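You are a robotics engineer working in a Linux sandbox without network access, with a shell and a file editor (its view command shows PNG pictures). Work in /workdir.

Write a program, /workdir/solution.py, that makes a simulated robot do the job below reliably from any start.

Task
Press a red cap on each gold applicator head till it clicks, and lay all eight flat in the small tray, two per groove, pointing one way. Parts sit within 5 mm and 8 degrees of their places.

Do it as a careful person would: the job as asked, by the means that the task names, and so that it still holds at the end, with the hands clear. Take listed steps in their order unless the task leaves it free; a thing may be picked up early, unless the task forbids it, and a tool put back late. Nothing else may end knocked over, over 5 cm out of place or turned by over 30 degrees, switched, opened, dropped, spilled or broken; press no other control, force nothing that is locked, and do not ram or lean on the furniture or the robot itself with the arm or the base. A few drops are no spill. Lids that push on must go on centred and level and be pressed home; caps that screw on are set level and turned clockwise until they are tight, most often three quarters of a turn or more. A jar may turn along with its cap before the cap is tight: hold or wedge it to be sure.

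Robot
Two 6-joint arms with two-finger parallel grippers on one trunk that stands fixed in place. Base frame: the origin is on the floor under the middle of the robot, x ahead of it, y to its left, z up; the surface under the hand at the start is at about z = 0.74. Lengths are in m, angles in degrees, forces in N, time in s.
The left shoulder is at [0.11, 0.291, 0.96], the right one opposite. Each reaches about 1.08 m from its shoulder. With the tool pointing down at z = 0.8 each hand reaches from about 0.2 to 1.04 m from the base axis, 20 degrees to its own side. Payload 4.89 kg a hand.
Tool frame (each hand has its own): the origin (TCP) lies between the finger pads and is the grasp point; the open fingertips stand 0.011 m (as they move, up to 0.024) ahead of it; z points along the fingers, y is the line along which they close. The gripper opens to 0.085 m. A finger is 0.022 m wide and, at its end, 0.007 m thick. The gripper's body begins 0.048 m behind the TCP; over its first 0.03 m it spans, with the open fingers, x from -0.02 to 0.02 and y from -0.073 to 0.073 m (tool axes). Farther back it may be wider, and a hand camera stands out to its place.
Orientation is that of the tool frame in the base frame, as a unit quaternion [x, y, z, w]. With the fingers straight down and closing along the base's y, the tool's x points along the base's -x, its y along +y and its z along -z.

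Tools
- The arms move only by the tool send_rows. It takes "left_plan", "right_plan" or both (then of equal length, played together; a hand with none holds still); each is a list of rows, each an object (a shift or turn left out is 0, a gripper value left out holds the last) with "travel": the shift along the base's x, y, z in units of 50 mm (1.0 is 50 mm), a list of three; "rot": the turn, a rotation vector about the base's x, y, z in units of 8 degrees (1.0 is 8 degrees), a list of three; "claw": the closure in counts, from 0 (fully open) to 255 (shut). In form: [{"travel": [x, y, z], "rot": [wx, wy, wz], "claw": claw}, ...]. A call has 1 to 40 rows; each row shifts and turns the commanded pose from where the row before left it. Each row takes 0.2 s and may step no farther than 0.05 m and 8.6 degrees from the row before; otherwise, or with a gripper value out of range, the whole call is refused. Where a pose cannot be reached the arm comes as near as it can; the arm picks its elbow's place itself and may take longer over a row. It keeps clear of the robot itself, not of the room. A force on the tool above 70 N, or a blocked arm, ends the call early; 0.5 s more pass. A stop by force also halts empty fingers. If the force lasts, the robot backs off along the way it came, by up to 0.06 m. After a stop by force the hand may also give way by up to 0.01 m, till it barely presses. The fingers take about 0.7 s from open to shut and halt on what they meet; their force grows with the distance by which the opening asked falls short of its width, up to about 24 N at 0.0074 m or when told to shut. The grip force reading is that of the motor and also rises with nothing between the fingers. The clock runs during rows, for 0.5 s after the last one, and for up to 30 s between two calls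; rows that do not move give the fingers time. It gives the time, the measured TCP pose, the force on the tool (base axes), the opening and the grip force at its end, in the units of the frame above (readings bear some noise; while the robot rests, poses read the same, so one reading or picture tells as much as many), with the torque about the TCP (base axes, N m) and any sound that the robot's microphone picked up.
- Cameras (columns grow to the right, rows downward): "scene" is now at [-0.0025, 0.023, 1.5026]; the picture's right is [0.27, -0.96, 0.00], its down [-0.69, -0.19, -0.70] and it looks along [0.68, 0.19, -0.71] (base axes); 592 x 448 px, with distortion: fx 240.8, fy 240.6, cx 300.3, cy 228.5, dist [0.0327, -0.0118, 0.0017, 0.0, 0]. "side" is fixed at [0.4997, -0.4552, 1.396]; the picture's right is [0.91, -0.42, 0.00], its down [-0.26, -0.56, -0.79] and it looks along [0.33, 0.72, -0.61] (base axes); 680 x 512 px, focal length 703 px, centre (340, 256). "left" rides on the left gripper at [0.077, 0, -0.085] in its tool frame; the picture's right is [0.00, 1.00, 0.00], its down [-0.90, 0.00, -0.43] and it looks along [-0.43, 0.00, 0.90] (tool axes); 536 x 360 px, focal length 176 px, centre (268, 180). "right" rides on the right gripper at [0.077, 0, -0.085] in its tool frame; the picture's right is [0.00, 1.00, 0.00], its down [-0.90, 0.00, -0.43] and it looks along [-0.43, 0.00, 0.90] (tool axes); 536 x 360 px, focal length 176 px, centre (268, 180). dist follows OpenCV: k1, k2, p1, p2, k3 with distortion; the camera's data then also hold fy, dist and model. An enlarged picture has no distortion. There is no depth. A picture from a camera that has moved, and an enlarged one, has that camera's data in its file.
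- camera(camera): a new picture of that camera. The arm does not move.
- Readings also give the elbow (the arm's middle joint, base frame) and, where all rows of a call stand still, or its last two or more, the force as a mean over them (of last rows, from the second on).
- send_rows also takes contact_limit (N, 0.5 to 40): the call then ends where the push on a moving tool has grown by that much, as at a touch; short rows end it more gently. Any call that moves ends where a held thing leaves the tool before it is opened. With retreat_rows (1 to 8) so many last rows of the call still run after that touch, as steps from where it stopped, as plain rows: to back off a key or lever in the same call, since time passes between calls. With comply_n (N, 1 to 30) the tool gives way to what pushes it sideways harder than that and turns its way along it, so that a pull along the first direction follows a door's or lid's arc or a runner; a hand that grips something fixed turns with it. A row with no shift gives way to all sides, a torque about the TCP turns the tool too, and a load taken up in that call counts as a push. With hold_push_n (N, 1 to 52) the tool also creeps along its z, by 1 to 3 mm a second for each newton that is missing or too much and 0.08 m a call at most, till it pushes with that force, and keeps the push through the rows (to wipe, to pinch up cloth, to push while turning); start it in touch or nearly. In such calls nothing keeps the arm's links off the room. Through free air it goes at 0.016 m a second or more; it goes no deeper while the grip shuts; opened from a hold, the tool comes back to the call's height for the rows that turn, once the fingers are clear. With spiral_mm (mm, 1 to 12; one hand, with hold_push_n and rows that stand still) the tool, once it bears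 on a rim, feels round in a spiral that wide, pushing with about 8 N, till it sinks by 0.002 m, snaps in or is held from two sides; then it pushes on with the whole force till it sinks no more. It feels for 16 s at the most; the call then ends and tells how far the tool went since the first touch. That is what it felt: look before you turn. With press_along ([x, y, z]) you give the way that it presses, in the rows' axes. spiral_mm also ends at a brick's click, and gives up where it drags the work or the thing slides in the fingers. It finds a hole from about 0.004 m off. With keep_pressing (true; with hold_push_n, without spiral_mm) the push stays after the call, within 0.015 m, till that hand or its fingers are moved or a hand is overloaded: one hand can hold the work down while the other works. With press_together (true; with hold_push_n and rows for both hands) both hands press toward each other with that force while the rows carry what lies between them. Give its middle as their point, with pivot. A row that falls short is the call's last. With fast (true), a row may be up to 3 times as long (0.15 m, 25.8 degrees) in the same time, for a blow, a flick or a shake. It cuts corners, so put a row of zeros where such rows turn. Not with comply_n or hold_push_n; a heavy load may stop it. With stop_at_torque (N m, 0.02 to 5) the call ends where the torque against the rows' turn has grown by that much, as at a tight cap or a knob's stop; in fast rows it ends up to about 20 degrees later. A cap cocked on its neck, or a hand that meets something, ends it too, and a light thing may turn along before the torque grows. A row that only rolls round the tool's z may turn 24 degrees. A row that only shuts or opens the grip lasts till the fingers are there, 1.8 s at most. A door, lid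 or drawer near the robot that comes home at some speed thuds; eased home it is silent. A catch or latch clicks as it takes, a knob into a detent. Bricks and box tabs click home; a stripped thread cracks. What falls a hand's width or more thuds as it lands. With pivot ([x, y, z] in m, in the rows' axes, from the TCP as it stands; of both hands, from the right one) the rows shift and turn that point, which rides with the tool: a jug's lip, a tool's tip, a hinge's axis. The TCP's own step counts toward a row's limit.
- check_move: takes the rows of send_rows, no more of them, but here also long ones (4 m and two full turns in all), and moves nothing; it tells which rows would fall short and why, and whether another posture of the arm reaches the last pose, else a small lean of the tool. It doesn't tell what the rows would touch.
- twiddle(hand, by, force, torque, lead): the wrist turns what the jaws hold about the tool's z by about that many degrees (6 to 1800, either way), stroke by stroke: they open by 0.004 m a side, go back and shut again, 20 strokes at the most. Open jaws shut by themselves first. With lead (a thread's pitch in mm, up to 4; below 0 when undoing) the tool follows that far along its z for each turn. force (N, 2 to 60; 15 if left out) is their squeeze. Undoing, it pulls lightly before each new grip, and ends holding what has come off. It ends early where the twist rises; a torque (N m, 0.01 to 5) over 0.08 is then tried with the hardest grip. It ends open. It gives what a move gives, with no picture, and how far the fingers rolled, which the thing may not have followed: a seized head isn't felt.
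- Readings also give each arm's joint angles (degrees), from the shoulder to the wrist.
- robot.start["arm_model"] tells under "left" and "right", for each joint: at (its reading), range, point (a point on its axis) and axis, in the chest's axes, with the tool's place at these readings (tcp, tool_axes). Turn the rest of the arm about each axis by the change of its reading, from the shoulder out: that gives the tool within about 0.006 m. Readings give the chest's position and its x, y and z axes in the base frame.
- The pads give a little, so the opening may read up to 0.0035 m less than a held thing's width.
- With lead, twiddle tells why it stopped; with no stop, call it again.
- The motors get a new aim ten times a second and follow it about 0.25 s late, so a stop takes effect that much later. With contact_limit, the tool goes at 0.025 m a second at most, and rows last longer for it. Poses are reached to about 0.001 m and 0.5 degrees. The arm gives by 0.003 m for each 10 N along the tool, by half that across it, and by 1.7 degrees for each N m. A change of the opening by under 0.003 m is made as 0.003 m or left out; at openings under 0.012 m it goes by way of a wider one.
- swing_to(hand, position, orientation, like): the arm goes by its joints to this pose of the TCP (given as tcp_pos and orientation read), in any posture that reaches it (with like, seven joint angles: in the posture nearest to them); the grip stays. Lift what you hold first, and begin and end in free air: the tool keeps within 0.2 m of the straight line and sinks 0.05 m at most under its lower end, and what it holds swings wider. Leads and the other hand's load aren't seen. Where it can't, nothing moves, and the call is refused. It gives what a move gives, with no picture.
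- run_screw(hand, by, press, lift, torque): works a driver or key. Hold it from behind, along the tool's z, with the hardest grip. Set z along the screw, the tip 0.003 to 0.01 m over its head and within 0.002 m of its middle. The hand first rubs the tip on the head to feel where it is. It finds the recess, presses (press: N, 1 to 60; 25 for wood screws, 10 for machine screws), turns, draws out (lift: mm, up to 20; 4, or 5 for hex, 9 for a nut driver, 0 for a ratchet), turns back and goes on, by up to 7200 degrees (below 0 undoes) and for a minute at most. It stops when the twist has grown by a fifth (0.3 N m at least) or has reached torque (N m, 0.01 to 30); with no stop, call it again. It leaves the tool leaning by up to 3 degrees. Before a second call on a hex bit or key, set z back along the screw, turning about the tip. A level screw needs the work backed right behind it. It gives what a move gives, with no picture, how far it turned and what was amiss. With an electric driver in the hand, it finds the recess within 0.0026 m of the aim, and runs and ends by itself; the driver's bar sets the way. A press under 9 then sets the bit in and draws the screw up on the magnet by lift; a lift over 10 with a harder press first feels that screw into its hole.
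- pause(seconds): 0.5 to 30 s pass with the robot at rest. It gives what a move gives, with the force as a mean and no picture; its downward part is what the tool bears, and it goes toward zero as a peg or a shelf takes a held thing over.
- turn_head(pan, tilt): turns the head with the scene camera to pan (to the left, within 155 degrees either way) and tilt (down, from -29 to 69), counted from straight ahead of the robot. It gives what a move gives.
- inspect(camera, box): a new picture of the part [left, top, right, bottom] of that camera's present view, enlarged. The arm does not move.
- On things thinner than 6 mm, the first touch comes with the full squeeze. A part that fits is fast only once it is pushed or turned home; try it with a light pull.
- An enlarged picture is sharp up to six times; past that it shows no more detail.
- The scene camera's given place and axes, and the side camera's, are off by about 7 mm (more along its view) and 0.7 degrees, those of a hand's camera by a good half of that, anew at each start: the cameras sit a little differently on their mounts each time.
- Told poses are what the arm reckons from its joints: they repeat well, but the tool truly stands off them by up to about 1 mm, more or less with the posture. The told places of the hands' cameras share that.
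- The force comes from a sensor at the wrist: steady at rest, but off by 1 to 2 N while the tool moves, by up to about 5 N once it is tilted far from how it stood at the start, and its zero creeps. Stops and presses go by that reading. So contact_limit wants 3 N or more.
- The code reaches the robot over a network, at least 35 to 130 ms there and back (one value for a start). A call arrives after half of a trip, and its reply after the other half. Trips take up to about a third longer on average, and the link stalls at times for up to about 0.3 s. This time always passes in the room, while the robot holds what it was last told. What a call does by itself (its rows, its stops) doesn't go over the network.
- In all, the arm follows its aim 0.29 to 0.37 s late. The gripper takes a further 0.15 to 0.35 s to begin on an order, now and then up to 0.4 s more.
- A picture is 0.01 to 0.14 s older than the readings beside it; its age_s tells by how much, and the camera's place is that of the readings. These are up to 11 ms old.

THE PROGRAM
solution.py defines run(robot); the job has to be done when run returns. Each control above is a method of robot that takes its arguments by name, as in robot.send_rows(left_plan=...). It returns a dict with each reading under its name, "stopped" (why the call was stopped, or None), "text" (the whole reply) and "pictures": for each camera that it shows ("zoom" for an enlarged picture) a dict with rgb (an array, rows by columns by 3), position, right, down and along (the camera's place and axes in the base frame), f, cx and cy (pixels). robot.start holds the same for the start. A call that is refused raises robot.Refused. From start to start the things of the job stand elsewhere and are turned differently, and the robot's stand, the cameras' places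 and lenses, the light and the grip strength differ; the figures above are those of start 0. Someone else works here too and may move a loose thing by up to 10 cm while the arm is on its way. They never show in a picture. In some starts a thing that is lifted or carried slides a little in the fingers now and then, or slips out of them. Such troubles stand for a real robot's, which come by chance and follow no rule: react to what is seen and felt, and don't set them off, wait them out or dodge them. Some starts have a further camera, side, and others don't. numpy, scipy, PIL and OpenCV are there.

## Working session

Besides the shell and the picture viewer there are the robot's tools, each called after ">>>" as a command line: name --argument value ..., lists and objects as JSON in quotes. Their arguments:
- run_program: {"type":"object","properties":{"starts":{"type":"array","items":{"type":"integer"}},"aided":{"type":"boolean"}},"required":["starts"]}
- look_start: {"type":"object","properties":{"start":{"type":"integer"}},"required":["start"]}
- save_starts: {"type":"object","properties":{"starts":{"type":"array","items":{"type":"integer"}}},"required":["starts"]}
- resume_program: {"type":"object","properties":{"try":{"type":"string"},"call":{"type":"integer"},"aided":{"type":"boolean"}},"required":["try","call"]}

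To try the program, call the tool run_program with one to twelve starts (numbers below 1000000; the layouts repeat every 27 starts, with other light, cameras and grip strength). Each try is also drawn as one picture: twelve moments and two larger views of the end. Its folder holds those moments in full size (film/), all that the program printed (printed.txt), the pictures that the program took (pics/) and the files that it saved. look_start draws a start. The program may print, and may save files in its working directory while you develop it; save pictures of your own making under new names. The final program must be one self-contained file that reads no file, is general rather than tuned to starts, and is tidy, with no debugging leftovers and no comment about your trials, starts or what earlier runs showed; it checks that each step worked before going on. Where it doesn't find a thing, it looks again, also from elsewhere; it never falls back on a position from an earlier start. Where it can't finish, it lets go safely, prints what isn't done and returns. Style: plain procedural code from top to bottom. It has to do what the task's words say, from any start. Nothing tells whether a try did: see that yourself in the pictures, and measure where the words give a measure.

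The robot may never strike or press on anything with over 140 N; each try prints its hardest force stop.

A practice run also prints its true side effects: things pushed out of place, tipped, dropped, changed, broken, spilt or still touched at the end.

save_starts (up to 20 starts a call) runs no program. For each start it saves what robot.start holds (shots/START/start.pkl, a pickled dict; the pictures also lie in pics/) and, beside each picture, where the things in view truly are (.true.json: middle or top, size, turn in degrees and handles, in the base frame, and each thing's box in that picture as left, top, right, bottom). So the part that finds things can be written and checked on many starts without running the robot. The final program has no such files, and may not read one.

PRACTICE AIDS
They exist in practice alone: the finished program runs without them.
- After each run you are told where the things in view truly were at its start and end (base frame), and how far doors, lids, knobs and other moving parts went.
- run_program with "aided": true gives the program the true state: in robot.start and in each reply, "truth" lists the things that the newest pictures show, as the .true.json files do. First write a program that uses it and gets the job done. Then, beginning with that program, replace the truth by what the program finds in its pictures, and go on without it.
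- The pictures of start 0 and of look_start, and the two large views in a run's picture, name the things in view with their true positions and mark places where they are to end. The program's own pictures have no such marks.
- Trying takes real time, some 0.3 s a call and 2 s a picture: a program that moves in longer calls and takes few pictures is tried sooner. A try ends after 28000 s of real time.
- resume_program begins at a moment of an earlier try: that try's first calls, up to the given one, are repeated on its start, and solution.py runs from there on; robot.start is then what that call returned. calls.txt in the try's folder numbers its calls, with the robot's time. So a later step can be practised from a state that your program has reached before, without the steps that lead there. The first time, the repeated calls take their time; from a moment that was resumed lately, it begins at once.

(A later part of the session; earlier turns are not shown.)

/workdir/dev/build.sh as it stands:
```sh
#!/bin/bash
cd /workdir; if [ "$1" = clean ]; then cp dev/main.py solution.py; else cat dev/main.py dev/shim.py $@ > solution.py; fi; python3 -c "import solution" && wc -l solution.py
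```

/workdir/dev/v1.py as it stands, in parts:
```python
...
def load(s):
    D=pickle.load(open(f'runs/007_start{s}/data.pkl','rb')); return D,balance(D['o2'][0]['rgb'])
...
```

>>> run_program --starts '[600,601,602,603,604,605,606,607,608,609,610,611]'

```text
start 600: the program ran to its end; ended at 692 s after 343 calls; force stops 0; side effects: none; picture: runs/028_start600/film.png
truly, at the start (base frame, m): small grooved tray middle [0.846, 0.23, 0.747], turned -90.0 degrees; gold applicator head middle [0.825, 0.426, 0.747], turned -33.0 degrees; gold applicator head middle [0.907, 0.394, 0.747], turned -36.0 degrees; gold applicator head middle [0.781, 0.492, 0.747], turned 66.0 degrees; gold applicator head middle [0.7, 0.083, 0.747], turned 83.0 degrees; gold applicator head middle [0.688, 0.343, 0.747], turned 135.0 degrees; gold applicator head middle [0.787, 0.084, 0.747], turned 143.0 degrees; gold applicator head middle [0.945, 0.049, 0.747], turned -84.0 degrees; gold applicator head middle [0.803, 0.019, 0.747], turned -80.0 degrees; red cap middle [0.927, 0.257, 0.752], turned 0.0 degrees; red cap middle [0.927, 0.203, 0.752], turned 0.0 degrees; red cap middle [0.873, 0.258, 0.752], turned 0.0 degrees; red cap middle [0.873, 0.2, 0.752], turned 0.0 degrees; red cap middle [0.819, 0.259, 0.752], turned 0.0 degrees; red cap middle [0.819, 0.202, 0.752], turned 0.0 degrees; red cap middle [0.765, 0.257, 0.752], turned 0.0 degrees
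truly, at the end (base frame, m): small grooved tray middle [0.846, 0.234, 0.747], turned -90.0 degrees; gold applicator head middle [0.927, 0.264, 0.752], turned 0.0 degrees; gold applicator head middle [0.927, 0.21, 0.752], turned 0.0 degrees; gold applicator head middle [0.873, 0.264, 0.752], turned 0.0 degrees; gold applicator head middle [0.765, 0.264, 0.752], turned 0.0 degrees; gold applicator head middle [0.873, 0.211, 0.752], turned 0.0 degrees; gold applicator head middle [0.819, 0.265, 0.752], turned 0.0 degrees; gold applicator head middle [0.765, 0.212, 0.752], turned 0.0 degrees; gold applicator head middle [0.819, 0.21, 0.752], turned 0.0 degrees; red cap middle [0.927, 0.203, 0.752], turned 0.0 degrees; red cap middle [0.927, 0.257, 0.752], turned 0.0 degrees; red cap middle [0.873, 0.204, 0.752], turned 0.0 degrees; red cap middle [0.873, 0.257, 0.752], turned 0.0 degrees; red cap middle [0.819, 0.203, 0.752], turned 0.0 degrees; red cap middle [0.819, 0.258, 0.752], turned 0.0 degrees; red cap middle [0.765, 0.205, 0.752], turned 0.0 degrees
All eight heads are capped and lie in the tray.

start 601: the program ran to its end; ended at 751 s after 355 calls; force stops 0; side effects: none; picture: runs/028_start601/film.png
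truly, at the start (base frame, m): small grooved tray middle [0.802, 0.133, 0.747], turned -102.0 degrees; gold applicator head middle [0.728, 0.319, 0.747], turned -20.0 degrees; gold applicator head middle [0.825, -0.064, 0.747], turned -65.0 degrees; gold applicator head middle [0.659, 0.408, 0.747], turned -163.0 degrees; gold applicator head middle [0.981, 0.223, 0.747], turned 36.0 degrees; gold applicator head middle [0.925, 0.309, 0.747], turned -49.0 degrees; gold applicator head middle [0.971, 0.121, 0.747], turned 162.0 degrees; gold applicator head middle [0.815, 0.279, 0.747], turned 30.0 degrees; gold applicator head middle [0.763, 0.0, 0.747], turned 87.0 degrees; red cap middle [0.887, 0.143, 0.752], turned -12.0 degrees; red cap middle [0.876, 0.09, 0.752], turned -12.0 degrees; red cap middle [0.834, 0.154, 0.752], turned -12.0 degrees; red cap middle [0.822, 0.098, 0.752], turned -12.0 degrees; red cap middle [0.782, 0.167, 0.752], turned -12.0 degrees; red cap middle [0.77, 0.112, 0.752], turned -12.0 degrees; red cap middle [0.728, 0.176, 0.752], turned -12.0 degrees
truly, at the end (base frame, m): small grooved tray middle [0.801, 0.131, 0.747], turned -102.0 degrees; gold applicator head middle [0.875, 0.09, 0.752], turned -12.0 degrees; gold applicator head middle [0.728, 0.177, 0.752], turned -12.0 degrees; gold applicator head middle [0.769, 0.114, 0.752], turned -12.0 degrees; gold applicator head middle [0.822, 0.102, 0.752], turned -12.0 degrees; gold applicator head middle [0.833, 0.155, 0.752], turned -12.0 degrees; gold applicator head middle [0.717, 0.125, 0.752], turned -12.0 degrees; gold applicator head middle [0.886, 0.144, 0.752], turned -12.0 degrees; gold applicator head middle [0.781, 0.166, 0.752], turned -12.0 degrees; red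 cap middle [0.873, 0.083, 0.752], turned -12.0 degrees; red cap middle [0.885, 0.137, 0.752], turned -12.0 degrees; red cap middle [0.821, 0.095, 0.752], turned -12.0 degrees; red cap middle [0.832, 0.148, 0.752], turned -12.0 degrees; red cap middle [0.768, 0.107, 0.752], turned -12.0 degrees; red cap middle [0.779, 0.159, 0.752], turned -12.0 degrees; red cap middle [0.715, 0.118, 0.752], turned -12.0 degrees
All eight heads are capped and lie in the tray.

start 602: the program ran to its end; ended at 691 s after 342 calls; force stops 0; side effects: none; picture: runs/028_start602/film.png
truly, at the start (base frame, m): small grooved tray middle [0.746, 0.28, 0.747], turned -90.0 degrees; gold applicator head middle [0.801, 0.155, 0.747], turned -121.0 degrees; gold applicator head middle [0.702, 0.447, 0.747], turned -51.0 degrees; gold applicator head middle [0.77, 0.43, 0.747], turned -15.0 degrees; gold applicator head middle [0.736, 0.013, 0.747], turned -44.0 degrees; gold applicator head middle [0.593, 0.308, 0.747], turned 37.0 degrees; gold applicator head middle [0.708, 0.143, 0.747], turned 95.0 degrees; gold applicator head middle [0.925, 0.18, 0.747], turned 107.0 degrees; gold applicator head middle [0.909, 0.309, 0.747], turned -58.0 degrees; red cap middle [0.827, 0.307, 0.752], turned 0.0 degrees; red cap middle [0.827, 0.253, 0.752], turned 0.0 degrees; red cap middle [0.773, 0.308, 0.752], turned 0.0 degrees; red cap middle [0.773, 0.25, 0.752], turned 0.0 degrees; red cap middle [0.719, 0.309, 0.752], turned 0.0 degrees; red cap middle [0.719, 0.252, 0.752], turned 0.0 degrees; red cap middle [0.665, 0.307, 0.752], turned 0.0 degrees
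truly, at the end (base frame, m): small grooved tray middle [0.746, 0.28, 0.747], turned -90.0 degrees; gold applicator head middle [0.773, 0.308, 0.752], turned 0.0 degrees; gold applicator head middle [0.827, 0.256, 0.752], turned 0.0 degrees; gold applicator head middle [0.827, 0.31, 0.752], turned 0.0 degrees; gold applicator head middle [0.665, 0.308, 0.752], turned 0.0 degrees; gold applicator head middle [0.719, 0.256, 0.752], turned 0.0 degrees; gold applicator head middle [0.719, 0.31, 0.752], turned 0.0 degrees; gold applicator head middle [0.665, 0.255, 0.752], turned 0.0 degrees; gold applicator head middle [0.773, 0.256, 0.752], turned 0.0 degrees; red cap middle [0.827, 0.249, 0.752], turned 0.0 degrees; red cap middle [0.827, 0.303, 0.752], turned 0.0 degrees; red cap middle [0.773, 0.249, 0.752], turned 0.0 degrees; red cap middle [0.773, 0.301, 0.752], turned 0.0 degrees; red cap middle [0.719, 0.249, 0.752], turned 0.0 degrees; red cap middle [0.719, 0.303, 0.752], turned 0.0 degrees; red cap middle [0.665, 0.248, 0.752], turned 0.0 degrees
All eight heads are capped and lie in the tray.

start 603: the program ran to its end; ended at 730 s after 342 calls; force stops 0; side effects: none; picture: runs/028_start603/film.png
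truly, at the start (base frame, m): small grooved tray middle [0.858, 0.218, 0.747], turned -105.0 degrees; gold applicator head middle [0.886, 0.412, 0.747], turned 161.0 degrees; gold applicator head middle [0.774, 0.065, 0.747], turned 4.0 degrees; gold applicator head middle [0.994, 0.433, 0.747], turned 142.0 degrees; gold applicator head middle [0.852, 0.349, 0.747], turned -89.0 degrees; gold applicator head middle [0.928, 0.517, 0.747], turned 67.0 degrees; gold applicator head middle [0.803, -0.005, 0.747], turned -139.0 degrees; gold applicator head middle [0.728, 0.401, 0.747], turned -5.0 degrees; gold applicator head middle [0.889, 0.015, 0.747], turned 32.0 degrees; red cap middle [0.943, 0.223, 0.752], turned -15.0 degrees; red cap middle [0.929, 0.171, 0.752], turned -15.0 degrees; red cap middle [0.891, 0.238, 0.752], turned -15.0 degrees; red cap middle [0.876, 0.182, 0.752], turned -15.0 degrees; red cap middle [0.839, 0.253, 0.752], turned -15.0 degrees; red cap middle [0.825, 0.199, 0.752], turned -15.0 degrees; red cap middle [0.787, 0.265, 0.752], turned -15.0 degrees
truly, at the end (base frame, m): small grooved tray middle [0.858, 0.222, 0.747], turned -106.0 degrees; gold applicator head middle [0.93, 0.178, 0.752], turned -16.0 degrees; gold applicator head middle [0.826, 0.208, 0.752], turned -16.0 degrees; gold applicator head middle [0.878, 0.193, 0.752], turned -16.0 degrees; gold applicator head middle [0.892, 0.244, 0.752], turned -16.0 degrees; gold applicator head middle [0.84, 0.257, 0.752], turned -16.0 degrees; gold applicator head middle [0.788, 0.271, 0.752], turned -16.0 degrees; gold applicator head middle [0.944, 0.229, 0.752], turned -16.0 degrees; gold applicator head middle [0.774, 0.223, 0.752], turned -16.0 degrees; red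 cap middle [0.928, 0.171, 0.752], turned -16.0 degrees; red cap middle [0.942, 0.222, 0.752], turned -16.0 degrees; red cap middle [0.876, 0.186, 0.752], turned -16.0 degrees; red cap middle [0.89, 0.237, 0.752], turned -16.0 degrees; red cap middle [0.824, 0.201, 0.752], turned -16.0 degrees; red cap middle [0.838, 0.25, 0.752], turned -16.0 degrees; red cap middle [0.772, 0.216, 0.752], turned -16.0 degrees
All eight heads are capped and lie in the tray.

start 604: the program ran to its end; ended at 682 s after 346 calls; force stops 0; side effects: none; picture: runs/028_start604/film.png
truly, at the start (base frame, m): small grooved tray middle [0.781, 0.241, 0.747], turned -93.0 degrees; gold applicator head middle [0.828, 0.04, 0.747], turned -139.0 degrees; gold applicator head middle [0.588, 0.288, 0.747], turned 28.0 degrees; gold applicator head middle [0.604, 0.212, 0.747], turned 54.0 degrees; gold applicator head middle [0.683, 0.072, 0.747], turned -71.0 degrees; gold applicator head middle [0.852, 0.387, 0.747], turned 176.0 degrees; gold applicator head middle [0.836, 0.107, 0.747], turned -174.0 degrees; gold applicator head middle [0.614, 0.397, 0.747], turned -4.0 degrees; gold applicator head middle [0.833, -0.029, 0.747], turned -148.0 degrees; red cap middle [0.864, 0.264, 0.752], turned -3.0 degrees; red cap middle [0.861, 0.21, 0.752], turned -3.0 degrees; red cap middle [0.81, 0.267, 0.752], turned -3.0 degrees; red cap middle [0.806, 0.21, 0.752], turned -3.0 degrees; red cap middle [0.756, 0.271, 0.752], turned -3.0 degrees; red cap middle [0.753, 0.215, 0.752], turned -3.0 degrees; red cap middle [0.702, 0.272, 0.752], turned -3.0 degrees
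truly, at the end (base frame, m): small grooved tray middle [0.781, 0.238, 0.747], turned -94.0 degrees; gold applicator head middle [0.864, 0.261, 0.752], turned -4.0 degrees; gold applicator head middle [0.752, 0.216, 0.752], turned -4.0 degrees; gold applicator head middle [0.703, 0.275, 0.752], turned -4.0 degrees; gold applicator head middle [0.81, 0.265, 0.752], turned -4.0 degrees; gold applicator head middle [0.86, 0.209, 0.752], turned -4.0 degrees; gold applicator head middle [0.756, 0.27, 0.752], turned -4.0 degrees; gold applicator head middle [0.806, 0.213, 0.752], turned -4.0 degrees; gold applicator head middle [0.698, 0.22, 0.753], turned -4.0 degrees; red cap middle [0.859, 0.201, 0.752], turned -4.0 degrees; red cap middle [0.863, 0.253, 0.752], turned -4.0 degrees; red cap middle [0.806, 0.206, 0.752], turned -4.0 degrees; red cap middle [0.81, 0.258, 0.752], turned -4.0 degrees; red cap middle [0.752, 0.209, 0.752], turned -4.0 degrees; red cap middle [0.756, 0.263, 0.752], turned -4.0 degrees; red cap middle [0.697, 0.213, 0.753], turned -4.0 degrees
All eight heads are capped and lie in the tray.

start 605: the program ran to its end; ended at 751 s after 357 calls; force stops 0; side effects: none; picture: runs/028_start605/film.png
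truly, at the start (base frame, m): small grooved tray middle [0.446, 0.18, 0.747], turned -90.0 degrees; gold applicator head middle [0.399, 0.375, 0.747], turned -110.0 degrees; gold applicator head middle [0.283, 0.298, 0.747], turned 42.0 degrees; gold applicator head middle [0.293, 0.067, 0.747], turned -26.0 degrees; gold applicator head middle [0.283, 0.175, 0.747], turned -26.0 degrees; gold applicator head middle [0.631, 0.208, 0.747], turned 17.0 degrees; gold applicator head middle [0.616, 0.34, 0.747], turned -32.0 degrees; gold applicator head middle [0.409, 0.3, 0.747], turned -159.0 degrees; gold applicator head middle [0.403, 0.051, 0.747], turned -57.0 degrees; red cap middle [0.527, 0.207, 0.752], turned 0.0 degrees; red cap middle [0.527, 0.153, 0.752], turned 0.0 degrees; red cap middle [0.473, 0.208, 0.752], turned 0.0 degrees; red cap middle [0.473, 0.15, 0.752], turned 0.0 degrees; red cap middle [0.419, 0.209, 0.752], turned 0.0 degrees; red cap middle [0.419, 0.152, 0.752], turned 0.0 degrees; red cap middle [0.365, 0.207, 0.752], turned 0.0 degrees
truly, at the end (base frame, m): small grooved tray middle [0.446, 0.183, 0.747], turned -90.0 degrees; gold applicator head middle [0.419, 0.159, 0.752], turned 0.0 degrees; gold applicator head middle [0.365, 0.212, 0.752], turned 0.0 degrees; gold applicator head middle [0.473, 0.212, 0.752], turned 0.0 degrees; gold applicator head middle [0.419, 0.212, 0.752], turned 0.0 degrees; gold applicator head middle [0.365, 0.161, 0.752], turned 0.0 degrees; gold applicator head middle [0.527, 0.16, 0.752], turned 0.0 degrees; gold applicator head middle [0.473, 0.16, 0.752], turned 0.0 degrees; gold applicator head middle [0.527, 0.212, 0.752], turned 0.0 degrees; red cap middle [0.527, 0.153, 0.752],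 turned 0.0 degrees; red cap middle [0.527, 0.205, 0.752], turned 0.0 degrees; red cap middle [0.473, 0.153, 0.752], turned 0.0 degrees; red cap middle [0.473, 0.205, 0.752], turned 0.0 degrees; red cap middle [0.419, 0.152, 0.752], turned 0.0 degrees; red cap middle [0.419, 0.205, 0.752], turned 0.0 degrees; red cap middle [0.365, 0.154, 0.752], turned 0.0 degrees
All eight heads are capped and lie in the tray.

start 606: the program ran to its end; ended at 727 s after 352 calls; force stops 0; side effects: none; picture: runs/028_start606/film.png
truly, at the start (base frame, m): small grooved tray middle [0.725, 0.172, 0.747], turned -92.0 degrees; gold applicator head middle [0.719, 0.481, 0.747], turned -104.0 degrees; gold applicator head middle [0.713, 0.329, 0.747], turned 161.0 degrees; gold applicator head middle [0.676, 0.401, 0.747], turned -2.0 degrees; gold applicator head middle [0.633, 0.326, 0.747], turned -10.0 degrees; gold applicator head middle [0.845, 0.013, 0.747], turned -89.0 degrees; gold applicator head middle [0.689, 0.018, 0.747], turned -144.0 degrees; gold applicator head middle [0.753, 0.033, 0.747], turned -178.0 degrees; gold applicator head middle [0.896, 0.242, 0.747], turned -120.0 degrees; red cap middle [0.807, 0.197, 0.752], turned -2.0 degrees; red cap middle [0.805, 0.143, 0.752], turned -2.0 degrees; red cap middle [0.753, 0.199, 0.752], turned -2.0 degrees; red cap middle [0.751, 0.141, 0.752], turned -2.0 degrees; red cap middle [0.699, 0.201, 0.752], turned -2.0 degrees; red cap middle [0.697, 0.145, 0.752], turned -2.0 degrees; red cap middle [0.645, 0.201, 0.752], turned -2.0 degrees
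truly, at the end (base frame, m): small grooved tray middle [0.725, 0.17, 0.747], turned -92.0 degrees; gold applicator head middle [0.698, 0.148, 0.752], turned -2.0 degrees; gold applicator head middle [0.807, 0.198, 0.752], turned -2.0 degrees; gold applicator head middle [0.751, 0.146, 0.752], turned -2.0 degrees; gold applicator head middle [0.753, 0.198, 0.752], turned -2.0 degrees; gold applicator head middle [0.644, 0.149, 0.752], turned -2.0 degrees; gold applicator head middle [0.699, 0.199, 0.752], turned -2.0 degrees; gold applicator head middle [0.645, 0.202, 0.752], turned -2.0 degrees; gold applicator head middle [0.805, 0.145, 0.752], turned -2.0 degrees; red cap middle [0.805, 0.137, 0.752], turned -2.0 degrees; red cap middle [0.807, 0.191, 0.752], turned -2.0 degrees; red cap middle [0.751, 0.139, 0.752], turned -2.0 degrees; red cap middle [0.753, 0.191, 0.752], turned -2.0 degrees; red cap middle [0.697, 0.141, 0.752], turned -2.0 degrees; red cap middle [0.699, 0.192, 0.752], turned -2.0 degrees; red cap middle [0.643, 0.142, 0.752], turned -2.0 degrees
All eight heads are capped and lie in the tray.

start 607: the program ran to its end; ended at 722 s after 343 calls; force stops 0; side effects: none; picture: runs/028_start607/film.png
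truly, at the start (base frame, m): small grooved tray middle [0.796, 0.28, 0.747], turned -90.0 degrees; gold applicator head middle [0.632, 0.28, 0.747], turned -141.0 degrees; gold applicator head middle [0.739, 0.486, 0.747], turned 111.0 degrees; gold applicator head middle [0.642, 0.507, 0.747], turned -79.0 degrees; gold applicator head middle [0.742, 0.403, 0.747], turned 168.0 degrees; gold applicator head middle [0.65, 0.437, 0.747], turned 132.0 degrees; gold applicator head middle [0.816, 0.137, 0.747], turned -117.0 degrees; gold applicator head middle [0.934, 0.17, 0.747], turned -139.0 degrees; gold applicator head middle [0.959, 0.243, 0.747], turned 160.0 degrees; red cap middle [0.877, 0.307, 0.752], turned 0.0 degrees; red cap middle [0.877, 0.253, 0.752], turned 0.0 degrees; red cap middle [0.823, 0.308, 0.752], turned 0.0 degrees; red cap middle [0.823, 0.25, 0.752], turned 0.0 degrees; red cap middle [0.769, 0.309, 0.752], turned 0.0 degrees; red cap middle [0.769, 0.252, 0.752], turned 0.0 degrees; red cap middle [0.715, 0.307, 0.752], turned 0.0 degrees
truly, at the end (base frame, m): small grooved tray middle [0.796, 0.281, 0.747], turned -90.0 degrees; gold applicator head middle [0.715, 0.311, 0.752], turned 0.0 degrees; gold applicator head middle [0.877, 0.257, 0.752], turned 0.0 degrees; gold applicator head middle [0.769, 0.258, 0.752], turned 0.0 degrees; gold applicator head middle [0.877, 0.309, 0.752], turned 0.0 degrees; gold applicator head middle [0.823, 0.256, 0.752], turned 0.0 degrees; gold applicator head middle [0.823, 0.31, 0.752], turned 0.0 degrees; gold applicator head middle [0.769, 0.311, 0.752], turned 0.0 degrees; gold applicator head middle [0.715, 0.259, 0.752], turned 0.0 degrees; red cap middle [0.877, 0.25, 0.752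], turned 0.0 degrees; red cap middle [0.877, 0.302, 0.752], turned 0.0 degrees; red cap middle [0.823, 0.249, 0.752], turned 0.0 degrees; red cap middle [0.823, 0.303, 0.752], turned 0.0 degrees; red cap middle [0.769, 0.25, 0.752], turned 0.0 degrees; red cap middle [0.769, 0.304, 0.752], turned 0.0 degrees; red cap middle [0.715, 0.252, 0.752], turned 0.0 degrees
All eight heads are capped and lie in the tray.

start 608: the program ran to its end; ended at 1087 s after 502 calls; force stops 0; side effects: none; picture: runs/028_start608/film.png
truly, at the start (base frame, m): small grooved tray middle [0.605, 0.266, 0.747], turned -84.0 degrees; gold applicator head middle [0.703, 0.502, 0.747], turned 115.0 degrees; gold applicator head middle [0.607, 0.087, 0.747], turned 151.0 degrees; gold applicator head middle [0.773, 0.341, 0.747], turned -61.0 degrees; gold applicator head middle [0.512, 0.129, 0.747], turned 128.0 degrees; gold applicator head middle [0.686, 0.407, 0.747], turned 44.0 degrees; gold applicator head middle [0.582, 0.433, 0.747], turned 13.0 degrees; gold applicator head middle [0.831, 0.253, 0.747], turned -151.0 degrees; gold applicator head middle [0.77, 0.105, 0.747], turned -155.0 degrees; red cap middle [0.683, 0.302, 0.752], turned 6.0 degrees; red cap middle [0.689, 0.248, 0.752], turned 6.0 degrees; red cap middle [0.629, 0.296, 0.752], turned 6.0 degrees; red cap middle [0.635, 0.239, 0.752], turned 6.0 degrees; red cap middle [0.575, 0.291, 0.752], turned 6.0 degrees; red cap middle [0.581, 0.236, 0.752], turned 6.0 degrees; red cap middle [0.522, 0.284, 0.752], turned 6.0 degrees
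truly, at the end (base frame, m): small grooved tray middle [0.605, 0.269, 0.747], turned -84.0 degrees; gold applicator head middle [0.688, 0.254, 0.752], turned 6.0 degrees; gold applicator head middle [0.629, 0.301, 0.752], turned 6.0 degrees; gold applicator head middle [0.522, 0.29, 0.752], turned 6.0 degrees; gold applicator head middle [0.575, 0.295, 0.752], turned 6.0 degrees; gold applicator head middle [0.58, 0.243, 0.752], turned 6.0 degrees; gold applicator head middle [0.634, 0.249, 0.752], turned 6.0 degrees; gold applicator head middle [0.844, 0.28, 0.747], turned -172.0 degrees; gold applicator head middle [0.683, 0.307, 0.752], turned 6.0 degrees; red cap middle [0.689, 0.247, 0.752], turned 6.0 degrees; red cap middle [0.683, 0.3, 0.752], turned 6.0 degrees; red cap middle [0.635, 0.242, 0.752], turned 6.0 degrees; red cap middle [0.63, 0.294, 0.752], turned 6.0 degrees; red cap middle [0.581, 0.236, 0.752], turned 6.0 degrees; red cap middle [0.576, 0.288, 0.752], turned 6.0 degrees; red cap middle [0.568, 0.408, 0.749], turned 55.0 degrees
Hitch: the part slipped out of the fingers
Hitch: the part slipped out of the fingers
Hitch: the part slipped out of the fingers
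Hitch: moving things aside has not helped
Hitch: moving things aside has not helped
Hitch: moving things aside has not helped
Not done: 1 of the 8 capped heads are not in their places in the tray.

start 609: the program ran to its end; ended at 711 s after 339 calls; force stops 0; side effects: none; picture: runs/028_start609/film.png
truly, at the start (base frame, m): small grooved tray middle [0.709, 0.186, 0.747], turned -87.0 degrees; gold applicator head middle [0.619, 0.337, 0.747], turned 104.0 degrees; gold applicator head middle [0.808, 0.024, 0.747], turned 61.0 degrees; gold applicator head middle [0.637, 0.457, 0.747], turned 174.0 degrees; gold applicator head middle [0.544, 0.074, 0.747], turned -162.0 degrees; gold applicator head middle [0.837, 0.362, 0.747], turned -52.0 degrees; gold applicator head middle [0.87, 0.177, 0.747], turned 75.0 degrees; gold applicator head middle [0.548, 0.289, 0.747], turned -75.0 degrees; gold applicator head middle [0.552, 0.162, 0.747], turned -21.0 degrees; red cap middle [0.788, 0.218, 0.752], turned 3.0 degrees; red cap middle [0.792, 0.164, 0.752], turned 3.0 degrees; red cap middle [0.735, 0.215, 0.752], turned 3.0 degrees; red cap middle [0.738, 0.158, 0.752], turned 3.0 degrees; red cap middle [0.681, 0.213, 0.752], turned 3.0 degrees; red cap middle [0.684, 0.157, 0.752], turned 3.0 degrees; red cap middle [0.627, 0.208, 0.752], turned 3.0 degrees
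truly, at the end (base frame, m): small grooved tray middle [0.709, 0.183, 0.747], turned -86.0 degrees; gold applicator head middle [0.791, 0.164, 0.752], turned 4.0 degrees; gold applicator head middle [0.734, 0.214, 0.752], turned 4.0 degrees; gold applicator head middle [0.738, 0.161, 0.752], turned 4.0 degrees; gold applicator head middle [0.68, 0.21, 0.752], turned 4.0 degrees; gold applicator head middle [0.788, 0.216, 0.752], turned 4.0 degrees; gold applicator head middle [0.63, 0.153, 0.752], turned 4.0 degrees; gold applicator head middle [0.684, 0.156, 0.752], turned 4.0 degrees; gold applicator head middle [0.627, 0.206, 0.752], turned 4.0 degrees; red cap middle [0.792, 0.157, 0.752], turned 4.0 degrees; red cap middle [0.789, 0.208, 0.752], turned 4.0 degrees; red cap middle [0.738, 0.154, 0.752], turned 4.0 degrees; red cap middle [0.735, 0.207, 0.752], turned 4.0 degrees; red cap middle [0.684, 0.149, 0.752], turned 4.0 degrees; red cap middle [0.681, 0.203, 0.752], turned 4.0 degrees; red cap middle [0.63, 0.146, 0.752], turned 4.0 degrees
All eight heads are capped and lie in the tray.

start 610: the program ran to its end; ended at 716 s after 343 calls; force stops 0; side effects: none; picture: runs/028_start610/film.png
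truly, at the start (base frame, m): small grooved tray middle [0.696, 0.18, 0.747], turned -90.0 degrees; gold applicator head middle [0.58, 0.053, 0.747], turned 5.0 degrees; gold applicator head middle [0.821, 0.049, 0.747], turned 175.0 degrees; gold applicator head middle [0.749, 0.382, 0.747], turned -82.0 degrees; gold applicator head middle [0.551, -0.037, 0.747], turned -127.0 degrees; gold applicator head middle [0.511, 0.203, 0.747], turned -147.0 degrees; gold applicator head middle [0.857, 0.235, 0.747], turned 75.0 degrees; gold applicator head middle [0.642, 0.328, 0.747], turned 148.0 degrees; gold applicator head middle [0.748, 0.0, 0.747], turned 50.0 degrees; red cap middle [0.777, 0.208, 0.752], turned 0.0 degrees; red cap middle [0.777, 0.153, 0.752], turned 0.0 degrees; red cap middle [0.723, 0.208, 0.752], turned 0.0 degrees; red cap middle [0.723, 0.15, 0.752], turned 0.0 degrees; red cap middle [0.669, 0.209, 0.752], turned 0.0 degrees; red cap middle [0.669, 0.153, 0.752], turned 0.0 degrees; red cap middle [0.615, 0.207, 0.752], turned 0.0 degrees
truly, at the end (base frame, m): small grooved tray middle [0.695, 0.183, 0.747], turned -90.0 degrees; gold applicator head middle [0.668, 0.212, 0.752], turned 0.0 degrees; gold applicator head middle [0.614, 0.161, 0.752], turned 0.0 degrees; gold applicator head middle [0.776, 0.211, 0.752], turned 0.0 degrees; gold applicator head middle [0.614, 0.213, 0.752], turned 0.0 degrees; gold applicator head middle [0.668, 0.161, 0.752], turned 0.0 degrees; gold applicator head middle [0.722, 0.159, 0.752], turned 0.0 degrees; gold applicator head middle [0.776, 0.16, 0.752], turned 0.0 degrees; gold applicator head middle [0.722, 0.211, 0.752], turned 0.0 degrees; red cap middle [0.776, 0.153, 0.752],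 turned 0.0 degrees; red cap middle [0.776, 0.204, 0.752], turned 0.0 degrees; red cap middle [0.722, 0.152, 0.752], turned 0.0 degrees; red cap middle [0.722, 0.204, 0.752], turned 0.0 degrees; red cap middle [0.668, 0.154, 0.752], turned 0.0 degrees; red cap middle [0.668, 0.205, 0.752], turned 0.0 degrees; red cap middle [0.614, 0.154, 0.752], turned 0.0 degrees
All eight heads are capped and lie in the tray.

start 611: the program ran to its end; ended at 770 s after 369 calls; force stops 0; side effects: none; picture: runs/028_start611/film.png
truly, at the start (base frame, m): small grooved tray middle [0.846, 0.18, 0.747], turned -90.0 degrees; gold applicator head middle [0.688, 0.347, 0.747], turned -93.0 degrees; gold applicator head middle [0.815, 0.053, 0.747], turned 10.0 degrees; gold applicator head middle [0.694, 0.071, 0.747], turned -118.0 degrees; gold applicator head middle [0.687, 0.157, 0.747], turned 100.0 degrees; gold applicator head middle [0.79, 0.324, 0.747], turned 134.0 degrees; gold applicator head middle [0.955, 0.017, 0.747], turned 98.0 degrees; gold applicator head middle [1.006, 0.176, 0.747], turned -64.0 degrees; gold applicator head middle [1.014, 0.325, 0.747], turned 111.0 degrees; red cap middle [0.927, 0.207, 0.752], turned 0.0 degrees; red cap middle [0.927, 0.153, 0.752], turned 0.0 degrees; red cap middle [0.873, 0.208, 0.752], turned 0.0 degrees; red cap middle [0.873, 0.15, 0.752], turned 0.0 degrees; red cap middle [0.819, 0.209, 0.752], turned 0.0 degrees; red cap middle [0.819, 0.152, 0.752], turned 0.0 degrees; red cap middle [0.765, 0.207, 0.752], turned 0.0 degrees
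truly, at the end (base frame, m): small grooved tray middle [0.846, 0.176, 0.747], turned -90.0 degrees; gold applicator head middle [0.927, 0.152, 0.752], turned 0.0 degrees; gold applicator head middle [0.819, 0.205, 0.752], turned 0.0 degrees; gold applicator head middle [0.765, 0.204, 0.752], turned 0.0 degrees; gold applicator head middle [0.873, 0.152, 0.752], turned 0.0 degrees; gold applicator head middle [0.927, 0.206, 0.752], turned 0.0 degrees; gold applicator head middle [0.765, 0.151, 0.752], turned 0.0 degrees; gold applicator head middle [0.819, 0.153, 0.752], turned 0.0 degrees; gold applicator head middle [0.873, 0.205, 0.752], turned 0.0 degrees; red cap middle [0.927, 0.145, 0.752], turned 0.0 degrees; red cap middle [0.927, 0.199, 0.752], turned 0.0 degrees; red cap middle [0.873, 0.144, 0.752], turned 0.0 degrees; red cap middle [0.873, 0.198, 0.752], turned 0.0 degrees; red cap middle [0.819, 0.146, 0.752], turned 0.0 degrees; red cap middle [0.819, 0.198, 0.752], turned 0.0 degrees; red cap middle [0.765, 0.144, 0.752], turned 0.0 degrees
All eight heads are capped and lie in the tray.
```

View /workdir/runs/028_start608/film.png

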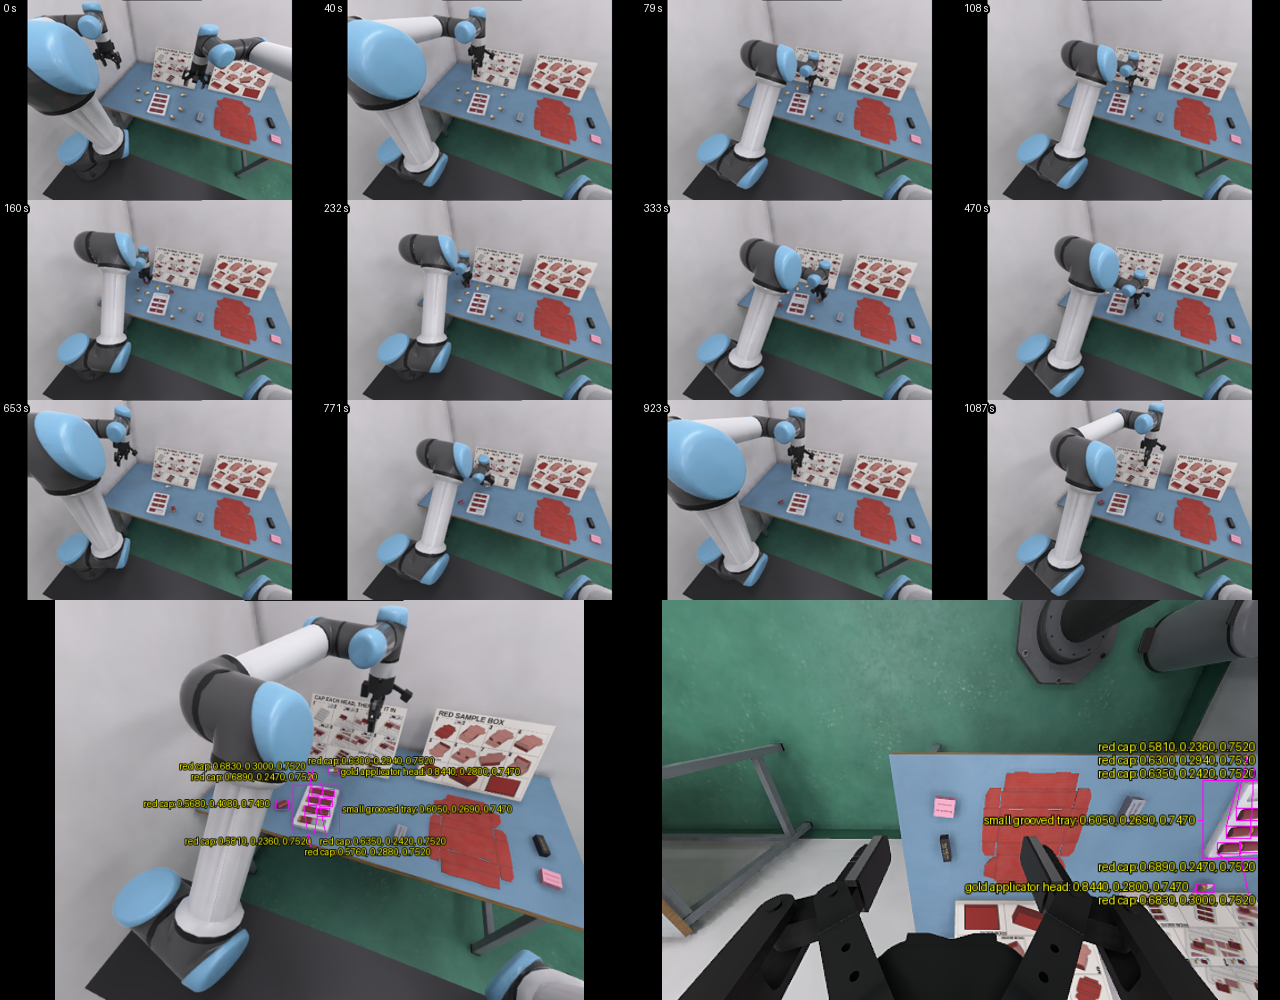

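```bash
cd /workdir; head -12 runs/028_start608/calls.txt | cut -c1-250; grep -n -i "stop\|left the" runs/028_start608/calls.txt | cut -c1-200 | head -20; bash dev/build.sh
```

```text
1 3.3 s send_rows
2 6.4 s send_rows
3 6.5 s inspect
4 9.6 s send_rows
5 13.8 s send_rows
6 14.9 s send_rows
7 17.4 s send_rows
8 17.5 s inspect
9 19.0 s send_rows
10 19.1 s inspect
11 22.5 s send_rows
12 22.6 s inspect
1423 solution.py
```

>>> run_program --starts '[608]' --aided true

```text
start 608: the program ran to its end; ended at 730 s after 354 calls; force stops 0; side effects: none; picture: runs/029_start608/film.png
truly, at the start (base frame, m): small grooved tray middle [0.605, 0.266, 0.747], turned -84.0 degrees; gold applicator head middle [0.703, 0.502, 0.747], turned 115.0 degrees; gold applicator head middle [0.607, 0.087, 0.747], turned 151.0 degrees; gold applicator head middle [0.773, 0.341, 0.747], turned -61.0 degrees; gold applicator head middle [0.512, 0.129, 0.747], turned 128.0 degrees; gold applicator head middle [0.686, 0.407, 0.747], turned 44.0 degrees; gold applicator head middle [0.582, 0.433, 0.747], turned 13.0 degrees; gold applicator head middle [0.831, 0.253, 0.747], turned -151.0 degrees; gold applicator head middle [0.77, 0.105, 0.747], turned -155.0 degrees; red cap middle [0.683, 0.302, 0.752], turned 6.0 degrees; red cap middle [0.689, 0.248, 0.752], turned 6.0 degrees; red cap middle [0.629, 0.296, 0.752], turned 6.0 degrees; red cap middle [0.635, 0.239, 0.752], turned 6.0 degrees; red cap middle [0.575, 0.291, 0.752], turned 6.0 degrees; red cap middle [0.581, 0.236, 0.752], turned 6.0 degrees; red cap middle [0.522, 0.284, 0.752], turned 6.0 degrees
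truly, at the end (base frame, m): small grooved tray middle [0.605, 0.267, 0.747], turned -84.0 degrees; gold applicator head middle [0.58, 0.243, 0.752], turned 6.0 degrees; gold applicator head middle [0.628, 0.301, 0.752], turned 6.0 degrees; gold applicator head middle [0.527, 0.236, 0.752], turned 6.0 degrees; gold applicator head middle [0.574, 0.295, 0.752], turned 6.0 degrees; gold applicator head middle [0.687, 0.254, 0.752], turned 6.0 degrees; gold applicator head middle [0.634, 0.247, 0.752], turned 6.0 degrees; gold applicator head middle [0.521, 0.289, 0.752], turned 6.0 degrees; gold applicator head middle [0.682, 0.306, 0.752], turned 6.0 degrees; red cap middle [0.688, 0.246, 0.752], turned 6.0 degrees; red cap middle [0.683, 0.298, 0.752], turned 6.0 degrees; red cap middle [0.635, 0.24, 0.752], turned 6.0 degrees; red cap middle [0.629, 0.293, 0.752], turned 6.0 degrees; red cap middle [0.581, 0.236, 0.752], turned 6.0 degrees; red cap middle [0.575, 0.288, 0.752], turned 6.0 degrees; red cap middle [0.527, 0.228, 0.752], turned 6.0 degrees
All eight heads are capped and lie in the tray.
```

```bash
cd /workdir; python3 - <<'E'
import glob,json,numpy as np
np.set_printoptions(precision=3,suppress=True)
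T={int(l.split()[0]):l.split()[1] for l in open('runs/028_start608/calls.txt') if l[0].isdigit()}
fs=sorted(glob.glob('runs/028_start608/pics/*zoom*.json'),key=lambda f:int(f.split('/')[-1].split('_')[0]))
out=[]
for i,f in enumerate(fs):
    j=json.load(open(f)); n=int(f.split('/')[-1].split('_')[0])
    p=np.array(j['position']); a=np.array(j['along'])
    ray=a+np.array(j['right'])*(268-j['cx'])/j['f']+np.array(j['down'])*(180-j['cy'])/j['f']
    g=p+ray*(0.75-p[2])/ray[2]
    out.append('%d:c%d t%s z%.2f (%.2f,%.2f)'%(i+1,n,T.get(n,'?').split('.')[0],p[2],g[0],g[1]))
for i in range(0,len(out),5): print(' | '.join(out[i:i+5]))
E
```

```text
1:c4 t9 z1.22 (0.65,0.22) | 2:c10 t19 z0.92 (0.58,0.25) | 3:c13 t24 z0.99 (0.61,0.26) | 4:c15 t27 z0.90 (0.61,0.29) | 5:c18 t33 z0.90 (0.65,0.27)
6:c20 t35 z1.04 (0.61,0.27) | 7:c23 t40 z0.94 (0.62,0.26) | 8:c25 t40 z0.91 (0.65,0.24) | 9:c27 t47 z0.97 (0.62,0.25) | 10:c30 t49 z1.16 (0.61,0.22)
11:c31 t49 z1.16 (0.61,0.26) | 12:c32 t52 z1.16 (0.60,0.10) | 13:c34 t52 z1.16 (0.78,0.09) | 14:c35 t57 z1.16 (0.50,0.12) | 15:c36 t57 z1.16 (0.84,0.24)
16:c37 t61 z1.16 (0.68,0.41) | 17:c38 t62 z1.16 (0.58,0.45) | 18:c41 t69 z1.13 (0.61,0.66) | 19:c42 t72 z1.13 (0.69,0.50) | 20:c45 t78 z1.16 (0.60,-0.03)
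21:c47 t83 z0.89 (0.69,0.25) | 22:c58 t96 z0.88 (0.77,0.22) | 23:c60 t98 z0.85 (0.83,0.25) | 24:c67 t108 z1.15 (0.60,0.22) | 25:c68 t113 z1.15 (0.61,0.26)
26:c69 t113 z1.15 (0.60,0.10) | 27:c70 t117 z1.15 (0.78,0.09) | 28:c71 t118 z1.15 (0.50,0.12) | 29:c72 t124 z1.15 (0.84,0.25) | 30:c73 t124 z1.15 (0.68,0.41)
31:c74 t124 z1.15 (0.58,0.45) | 32:c77 t133 z1.13 (0.61,0.66) | 33:c78 t134 z1.13 (0.69,0.50) | 34:c80 t138 z1.16 (0.61,-0.03) | 35:c83 t150 z0.88 (0.77,0.22)
36:c85 t152 z0.87 (0.77,0.11) | 37:c91 t166 z0.89 (0.77,0.28) | 38:c92 t170 z0.89 (0.77,0.22) | 39:c99 t181 z0.88 (0.77,0.21) | 40:c106 t190 z0.88 (0.68,0.30)
41:c116 t213 z0.88 (0.77,0.22) | 42:c120 t228 z0.89 (0.59,0.28) | 43:c121 t228 z0.89 (0.68,0.28) | 44:c126 t236 z0.88 (0.68,0.30) | 45:c128 t241 z0.88 (0.77,0.45)
46:c130 t242 z0.89 (0.70,0.50) | 47:c135 t254 z0.88 (0.77,0.47) | 48:c142 t268 z0.88 (0.77,0.44) | 49:c148 t285 z0.88 (0.77,0.44) | 50:c153 t299 z0.89 (0.61,0.28)
51:c154 t303 z0.89 (0.69,0.23) | 52:c158 t315 z0.88 (0.69,0.25) | 53:c161 t323 z0.89 (0.63,0.24) | 54:c170 t340 z0.88 (0.69,0.12) | 55:c172 t344 z0.88 (0.61,0.09)
56:c177 t349 z0.89 (0.63,0.16) | 57:c178 t354 z0.89 (0.69,0.12) | 58:c185 t366 z0.88 (0.69,0.12) | 59:c191 t379 z0.88 (0.63,0.30) | 60:c200 t395 z0.88 (0.69,0.12)
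61:c204 t402 z0.89 (0.60,0.28) | 62:c205 t405 z0.89 (0.63,0.27) | 63:c209 t412 z0.88 (0.63,0.30) | 64:c211 t420 z0.88 (0.53,0.41) | 65:c214 t431 z0.87 (0.58,0.43)
66:c218 t437 z0.89 (0.50,0.47) | 67:c219 t438 z0.89 (0.53,0.41) | 68:c226 t450 z0.88 (0.53,0.40) | 69:c231 t469 z0.88 (0.53,0.41) | 70:c235 t478 z0.89 (0.60,0.28)
71:c236 t480 z0.89 (0.63,0.22) | 72:c241 t493 z0.88 (0.63,0.25) | 73:c243 t496 z0.89 (0.58,0.24) | 74:c253 t512 z0.88 (0.63,0.13) | 75:c255 t517 z0.88 (0.51,0.13)
76:c259 t525 z0.89 (0.57,0.11) | 77:c260 t525 z0.89 (0.63,0.14) | 78:c267 t542 z0.88 (0.63,0.13) | 79:c274 t562 z0.88 (0.57,0.29) | 80:c282 t572 z0.88 (0.63,0.13)
81:c287 t586 z0.89 (0.61,0.28) | 82:c288 t588 z0.89 (0.57,0.27) | 83:c292 t602 z0.88 (0.57,0.29) | 84:c294 t607 z0.88 (0.59,0.41) | 85:c296 t613 z0.88 (0.69,0.41)
86:c301 t623 z0.89 (0.54,0.45) | 87:c302 t631 z0.89 (0.59,0.41) | 88:c308 t647 z0.88 (0.59,0.41) | 89:c314 t652 z0.88 (0.60,0.41) | 90:c318 t659 z0.89 (0.61,0.26)
91:c319 t663 z0.89 (0.58,0.26) | 92:c323 t673 z0.88 (0.58,0.24) | 93:c325 t694 z0.89 (0.53,0.23) | 94:c334 t709 z0.88 (0.58,0.13) | 95:c336 t713 z0.87 (0.77,0.34)
96:c340 t720 z0.89 (0.52,0.11) | 97:c341 t726 z0.89 (0.58,0.14) | 98:c348 t743 z0.88 (0.58,0.13) | 99:c354 t754 z1.16 (0.60,0.23) | 100:c355 t759 z1.16 (0.61,0.26)
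101:c356 t759 z1.16 (0.57,0.12) | 102:c357 t759 z1.16 (0.84,0.25) | 103:c360 t765 z1.13 (0.61,0.66) | 104:c362 t768 z1.15 (0.61,-0.03) | 105:c364 t771 z0.88 (0.58,0.14)
106:c369 t782 z1.16 (0.61,0.22) | 107:c370 t782 z1.16 (0.61,0.26) | 108:c371 t782 z1.16 (0.57,0.12) | 109:c373 t803 z1.16 (0.84,0.25) | 110:c375 t806 z1.13 (0.60,0.66)
111:c377 t809 z1.15 (0.61,-0.03) | 112:c379 t812 z1.16 (0.46,-0.23) | 113:c381 t816 z1.15 (0.76,0.37) | 114:c382 t817 z1.15 (0.84,0.25) | 115:c384 t820 z1.16 (0.76,0.07)
116:c386 t824 z0.88 (0.58,0.14) | 117:c392 t837 z0.88 (0.52,0.29) | 118:c400 t870 z0.88 (0.58,0.13) | 119:c404 t877 z0.89 (0.62,0.28) | 120:c405 t877 z0.89 (0.52,0.26)
121:c409 t881 z0.88 (0.52,0.29) | 122:c411 t885 z0.88 (0.57,0.41) | 123:c414 t893 z0.85 (0.83,0.26) | 124:c419 t900 z1.16 (0.61,0.22) | 125:c420 t900 z1.16 (0.61,0.26)
126:c421 t923 z1.16 (0.84,0.26) | 127:c422 t923 z1.16 (0.57,0.40) | 128:c424 t926 z1.13 (0.60,0.67) | 129:c426 t930 z1.16 (0.61,-0.03) | 130:c429 t937 z1.16 (0.45,-0.23)
131:c431 t937 z1.16 (0.75,0.37) | 132:c432 t940 z1.16 (0.84,0.26) | 133:c434 t941 z1.16 (0.76,0.07) | 134:c435 t944 z1.16 (0.85,0.26) | 135:c437 t950 z0.88 (0.57,0.41)
136:c439 t952 z0.85 (0.84,0.27) | 137:c444 t958 z1.16 (0.60,0.22) | 138:c445 t959 z1.16 (0.61,0.26) | 139:c446 t982 z1.16 (0.85,0.26) | 140:c448 t985 z1.16 (0.57,0.41)
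141:c450 t988 z1.13 (0.61,0.66) | 142:c452 t991 z1.15 (0.61,-0.03) | 143:c454 t995 z1.16 (0.46,-0.23) | 144:c456 t996 z1.16 (0.76,0.37) | 145:c457 t999 z1.16 (0.85,0.26)
146:c459 t999 z1.16 (0.76,0.07) | 147:c460 t1003 z1.16 (0.85,0.27) | 148:c462 t1008 z0.88 (0.57,0.41) | 149:c464 t1011 z0.90 (0.84,0.28) | 150:c466 t1013 z0.90 (0.84,0.28)
151:c468 t1017 z0.90 (0.84,0.28) | 152:c470 t1017 z1.15 (0.61,0.23) | 153:c471 t1031 z1.15 (0.61,0.26) | 154:c472 t1032 z1.15 (0.85,0.26) | 155:c474 t1034 z1.15 (0.57,0.41)
156:c476 t1038 z1.13 (0.60,0.66) | 157:c478 t1040 z1.15 (0.61,-0.03) | 158:c480 t1046 z1.16 (0.45,-0.23) | 159:c482 t1049 z1.16 (0.76,0.37) | 160:c483 t1049 z1.16 (0.85,0.27)
161:c485 t1052 z1.15 (0.76,0.07) | 162:c486 t1052 z1.15 (0.85,0.26) | 163:c488 t1066 z0.88 (0.57,0.41) | 164:c490 t1070 z0.90 (0.84,0.28) | 165:c492 t1073 z0.90 (0.84,0.28)
166:c494 t1076 z0.90 (0.84,0.28) | 167:c496 t1080 z1.16 (0.61,0.22) | 168:c497 t1080 z1.16 (0.61,0.26) | 169:c498 t1081 z1.16 (0.85,0.26) | 170:c500 t1085 z1.16 (0.57,0.40)
171:c502 t1086 z1.13 (0.61,0.66) | 172:c504 t? z1.15 (0.61,-0.03) | 173:c506 t? z1.16 (0.46,-0.23) | 174:c508 t? z1.16 (0.76,0.37) | 175:c509 t? z1.16 (0.85,0.26)
176:c511 t? z1.15 (0.76,0.07) | 177:c512 t? z1.15 (0.85,0.26) | 178:c514 t? z0.88 (0.57,0.41) | 179:c516 t? z0.90 (0.84,0.28) | 180:c518 t? z0.90 (0.84,0.28)
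181:c520 t? z0.90 (0.85,0.28) | 182:c522 t? z1.16 (0.61,0.22) | 183:c523 t? z1.16 (0.61,0.26) | 184:c524 t? z1.16 (0.85,0.26) | 185:c525 t? z1.16 (0.57,0.41)
186:c528 t? z1.13 (0.61,0.66) | 187:c530 t? z1.16 (0.61,-0.03) | 188:c532 t? z1.15 (0.46,-0.23) | 189:c534 t? z1.15 (0.76,0.37) | 190:c535 t? z1.15 (0.85,0.26)
191:c537 t? z1.16 (0.76,0.07) | 192:c538 t? z1.16 (0.85,0.26) | 193:c540 t? z1.16 (0.60,0.23) | 194:c541 t? z1.16 (0.61,0.26) | 195:c542 t? z1.16 (0.85,0.26)
196:c543 t? z1.16 (0.57,0.41) | 197:c545 t? z1.13 (0.60,0.66) | 198:c547 t? z1.16 (0.61,-0.03) | 199:c549 t? z1.16 (0.46,-0.23) | 200:c551 t? z1.16 (0.76,0.37)
201:c552 t? z1.16 (0.85,0.26) | 202:c554 t? z1.16 (0.76,0.07) | 203:c555 t? z1.16 (0.85,0.26)
```

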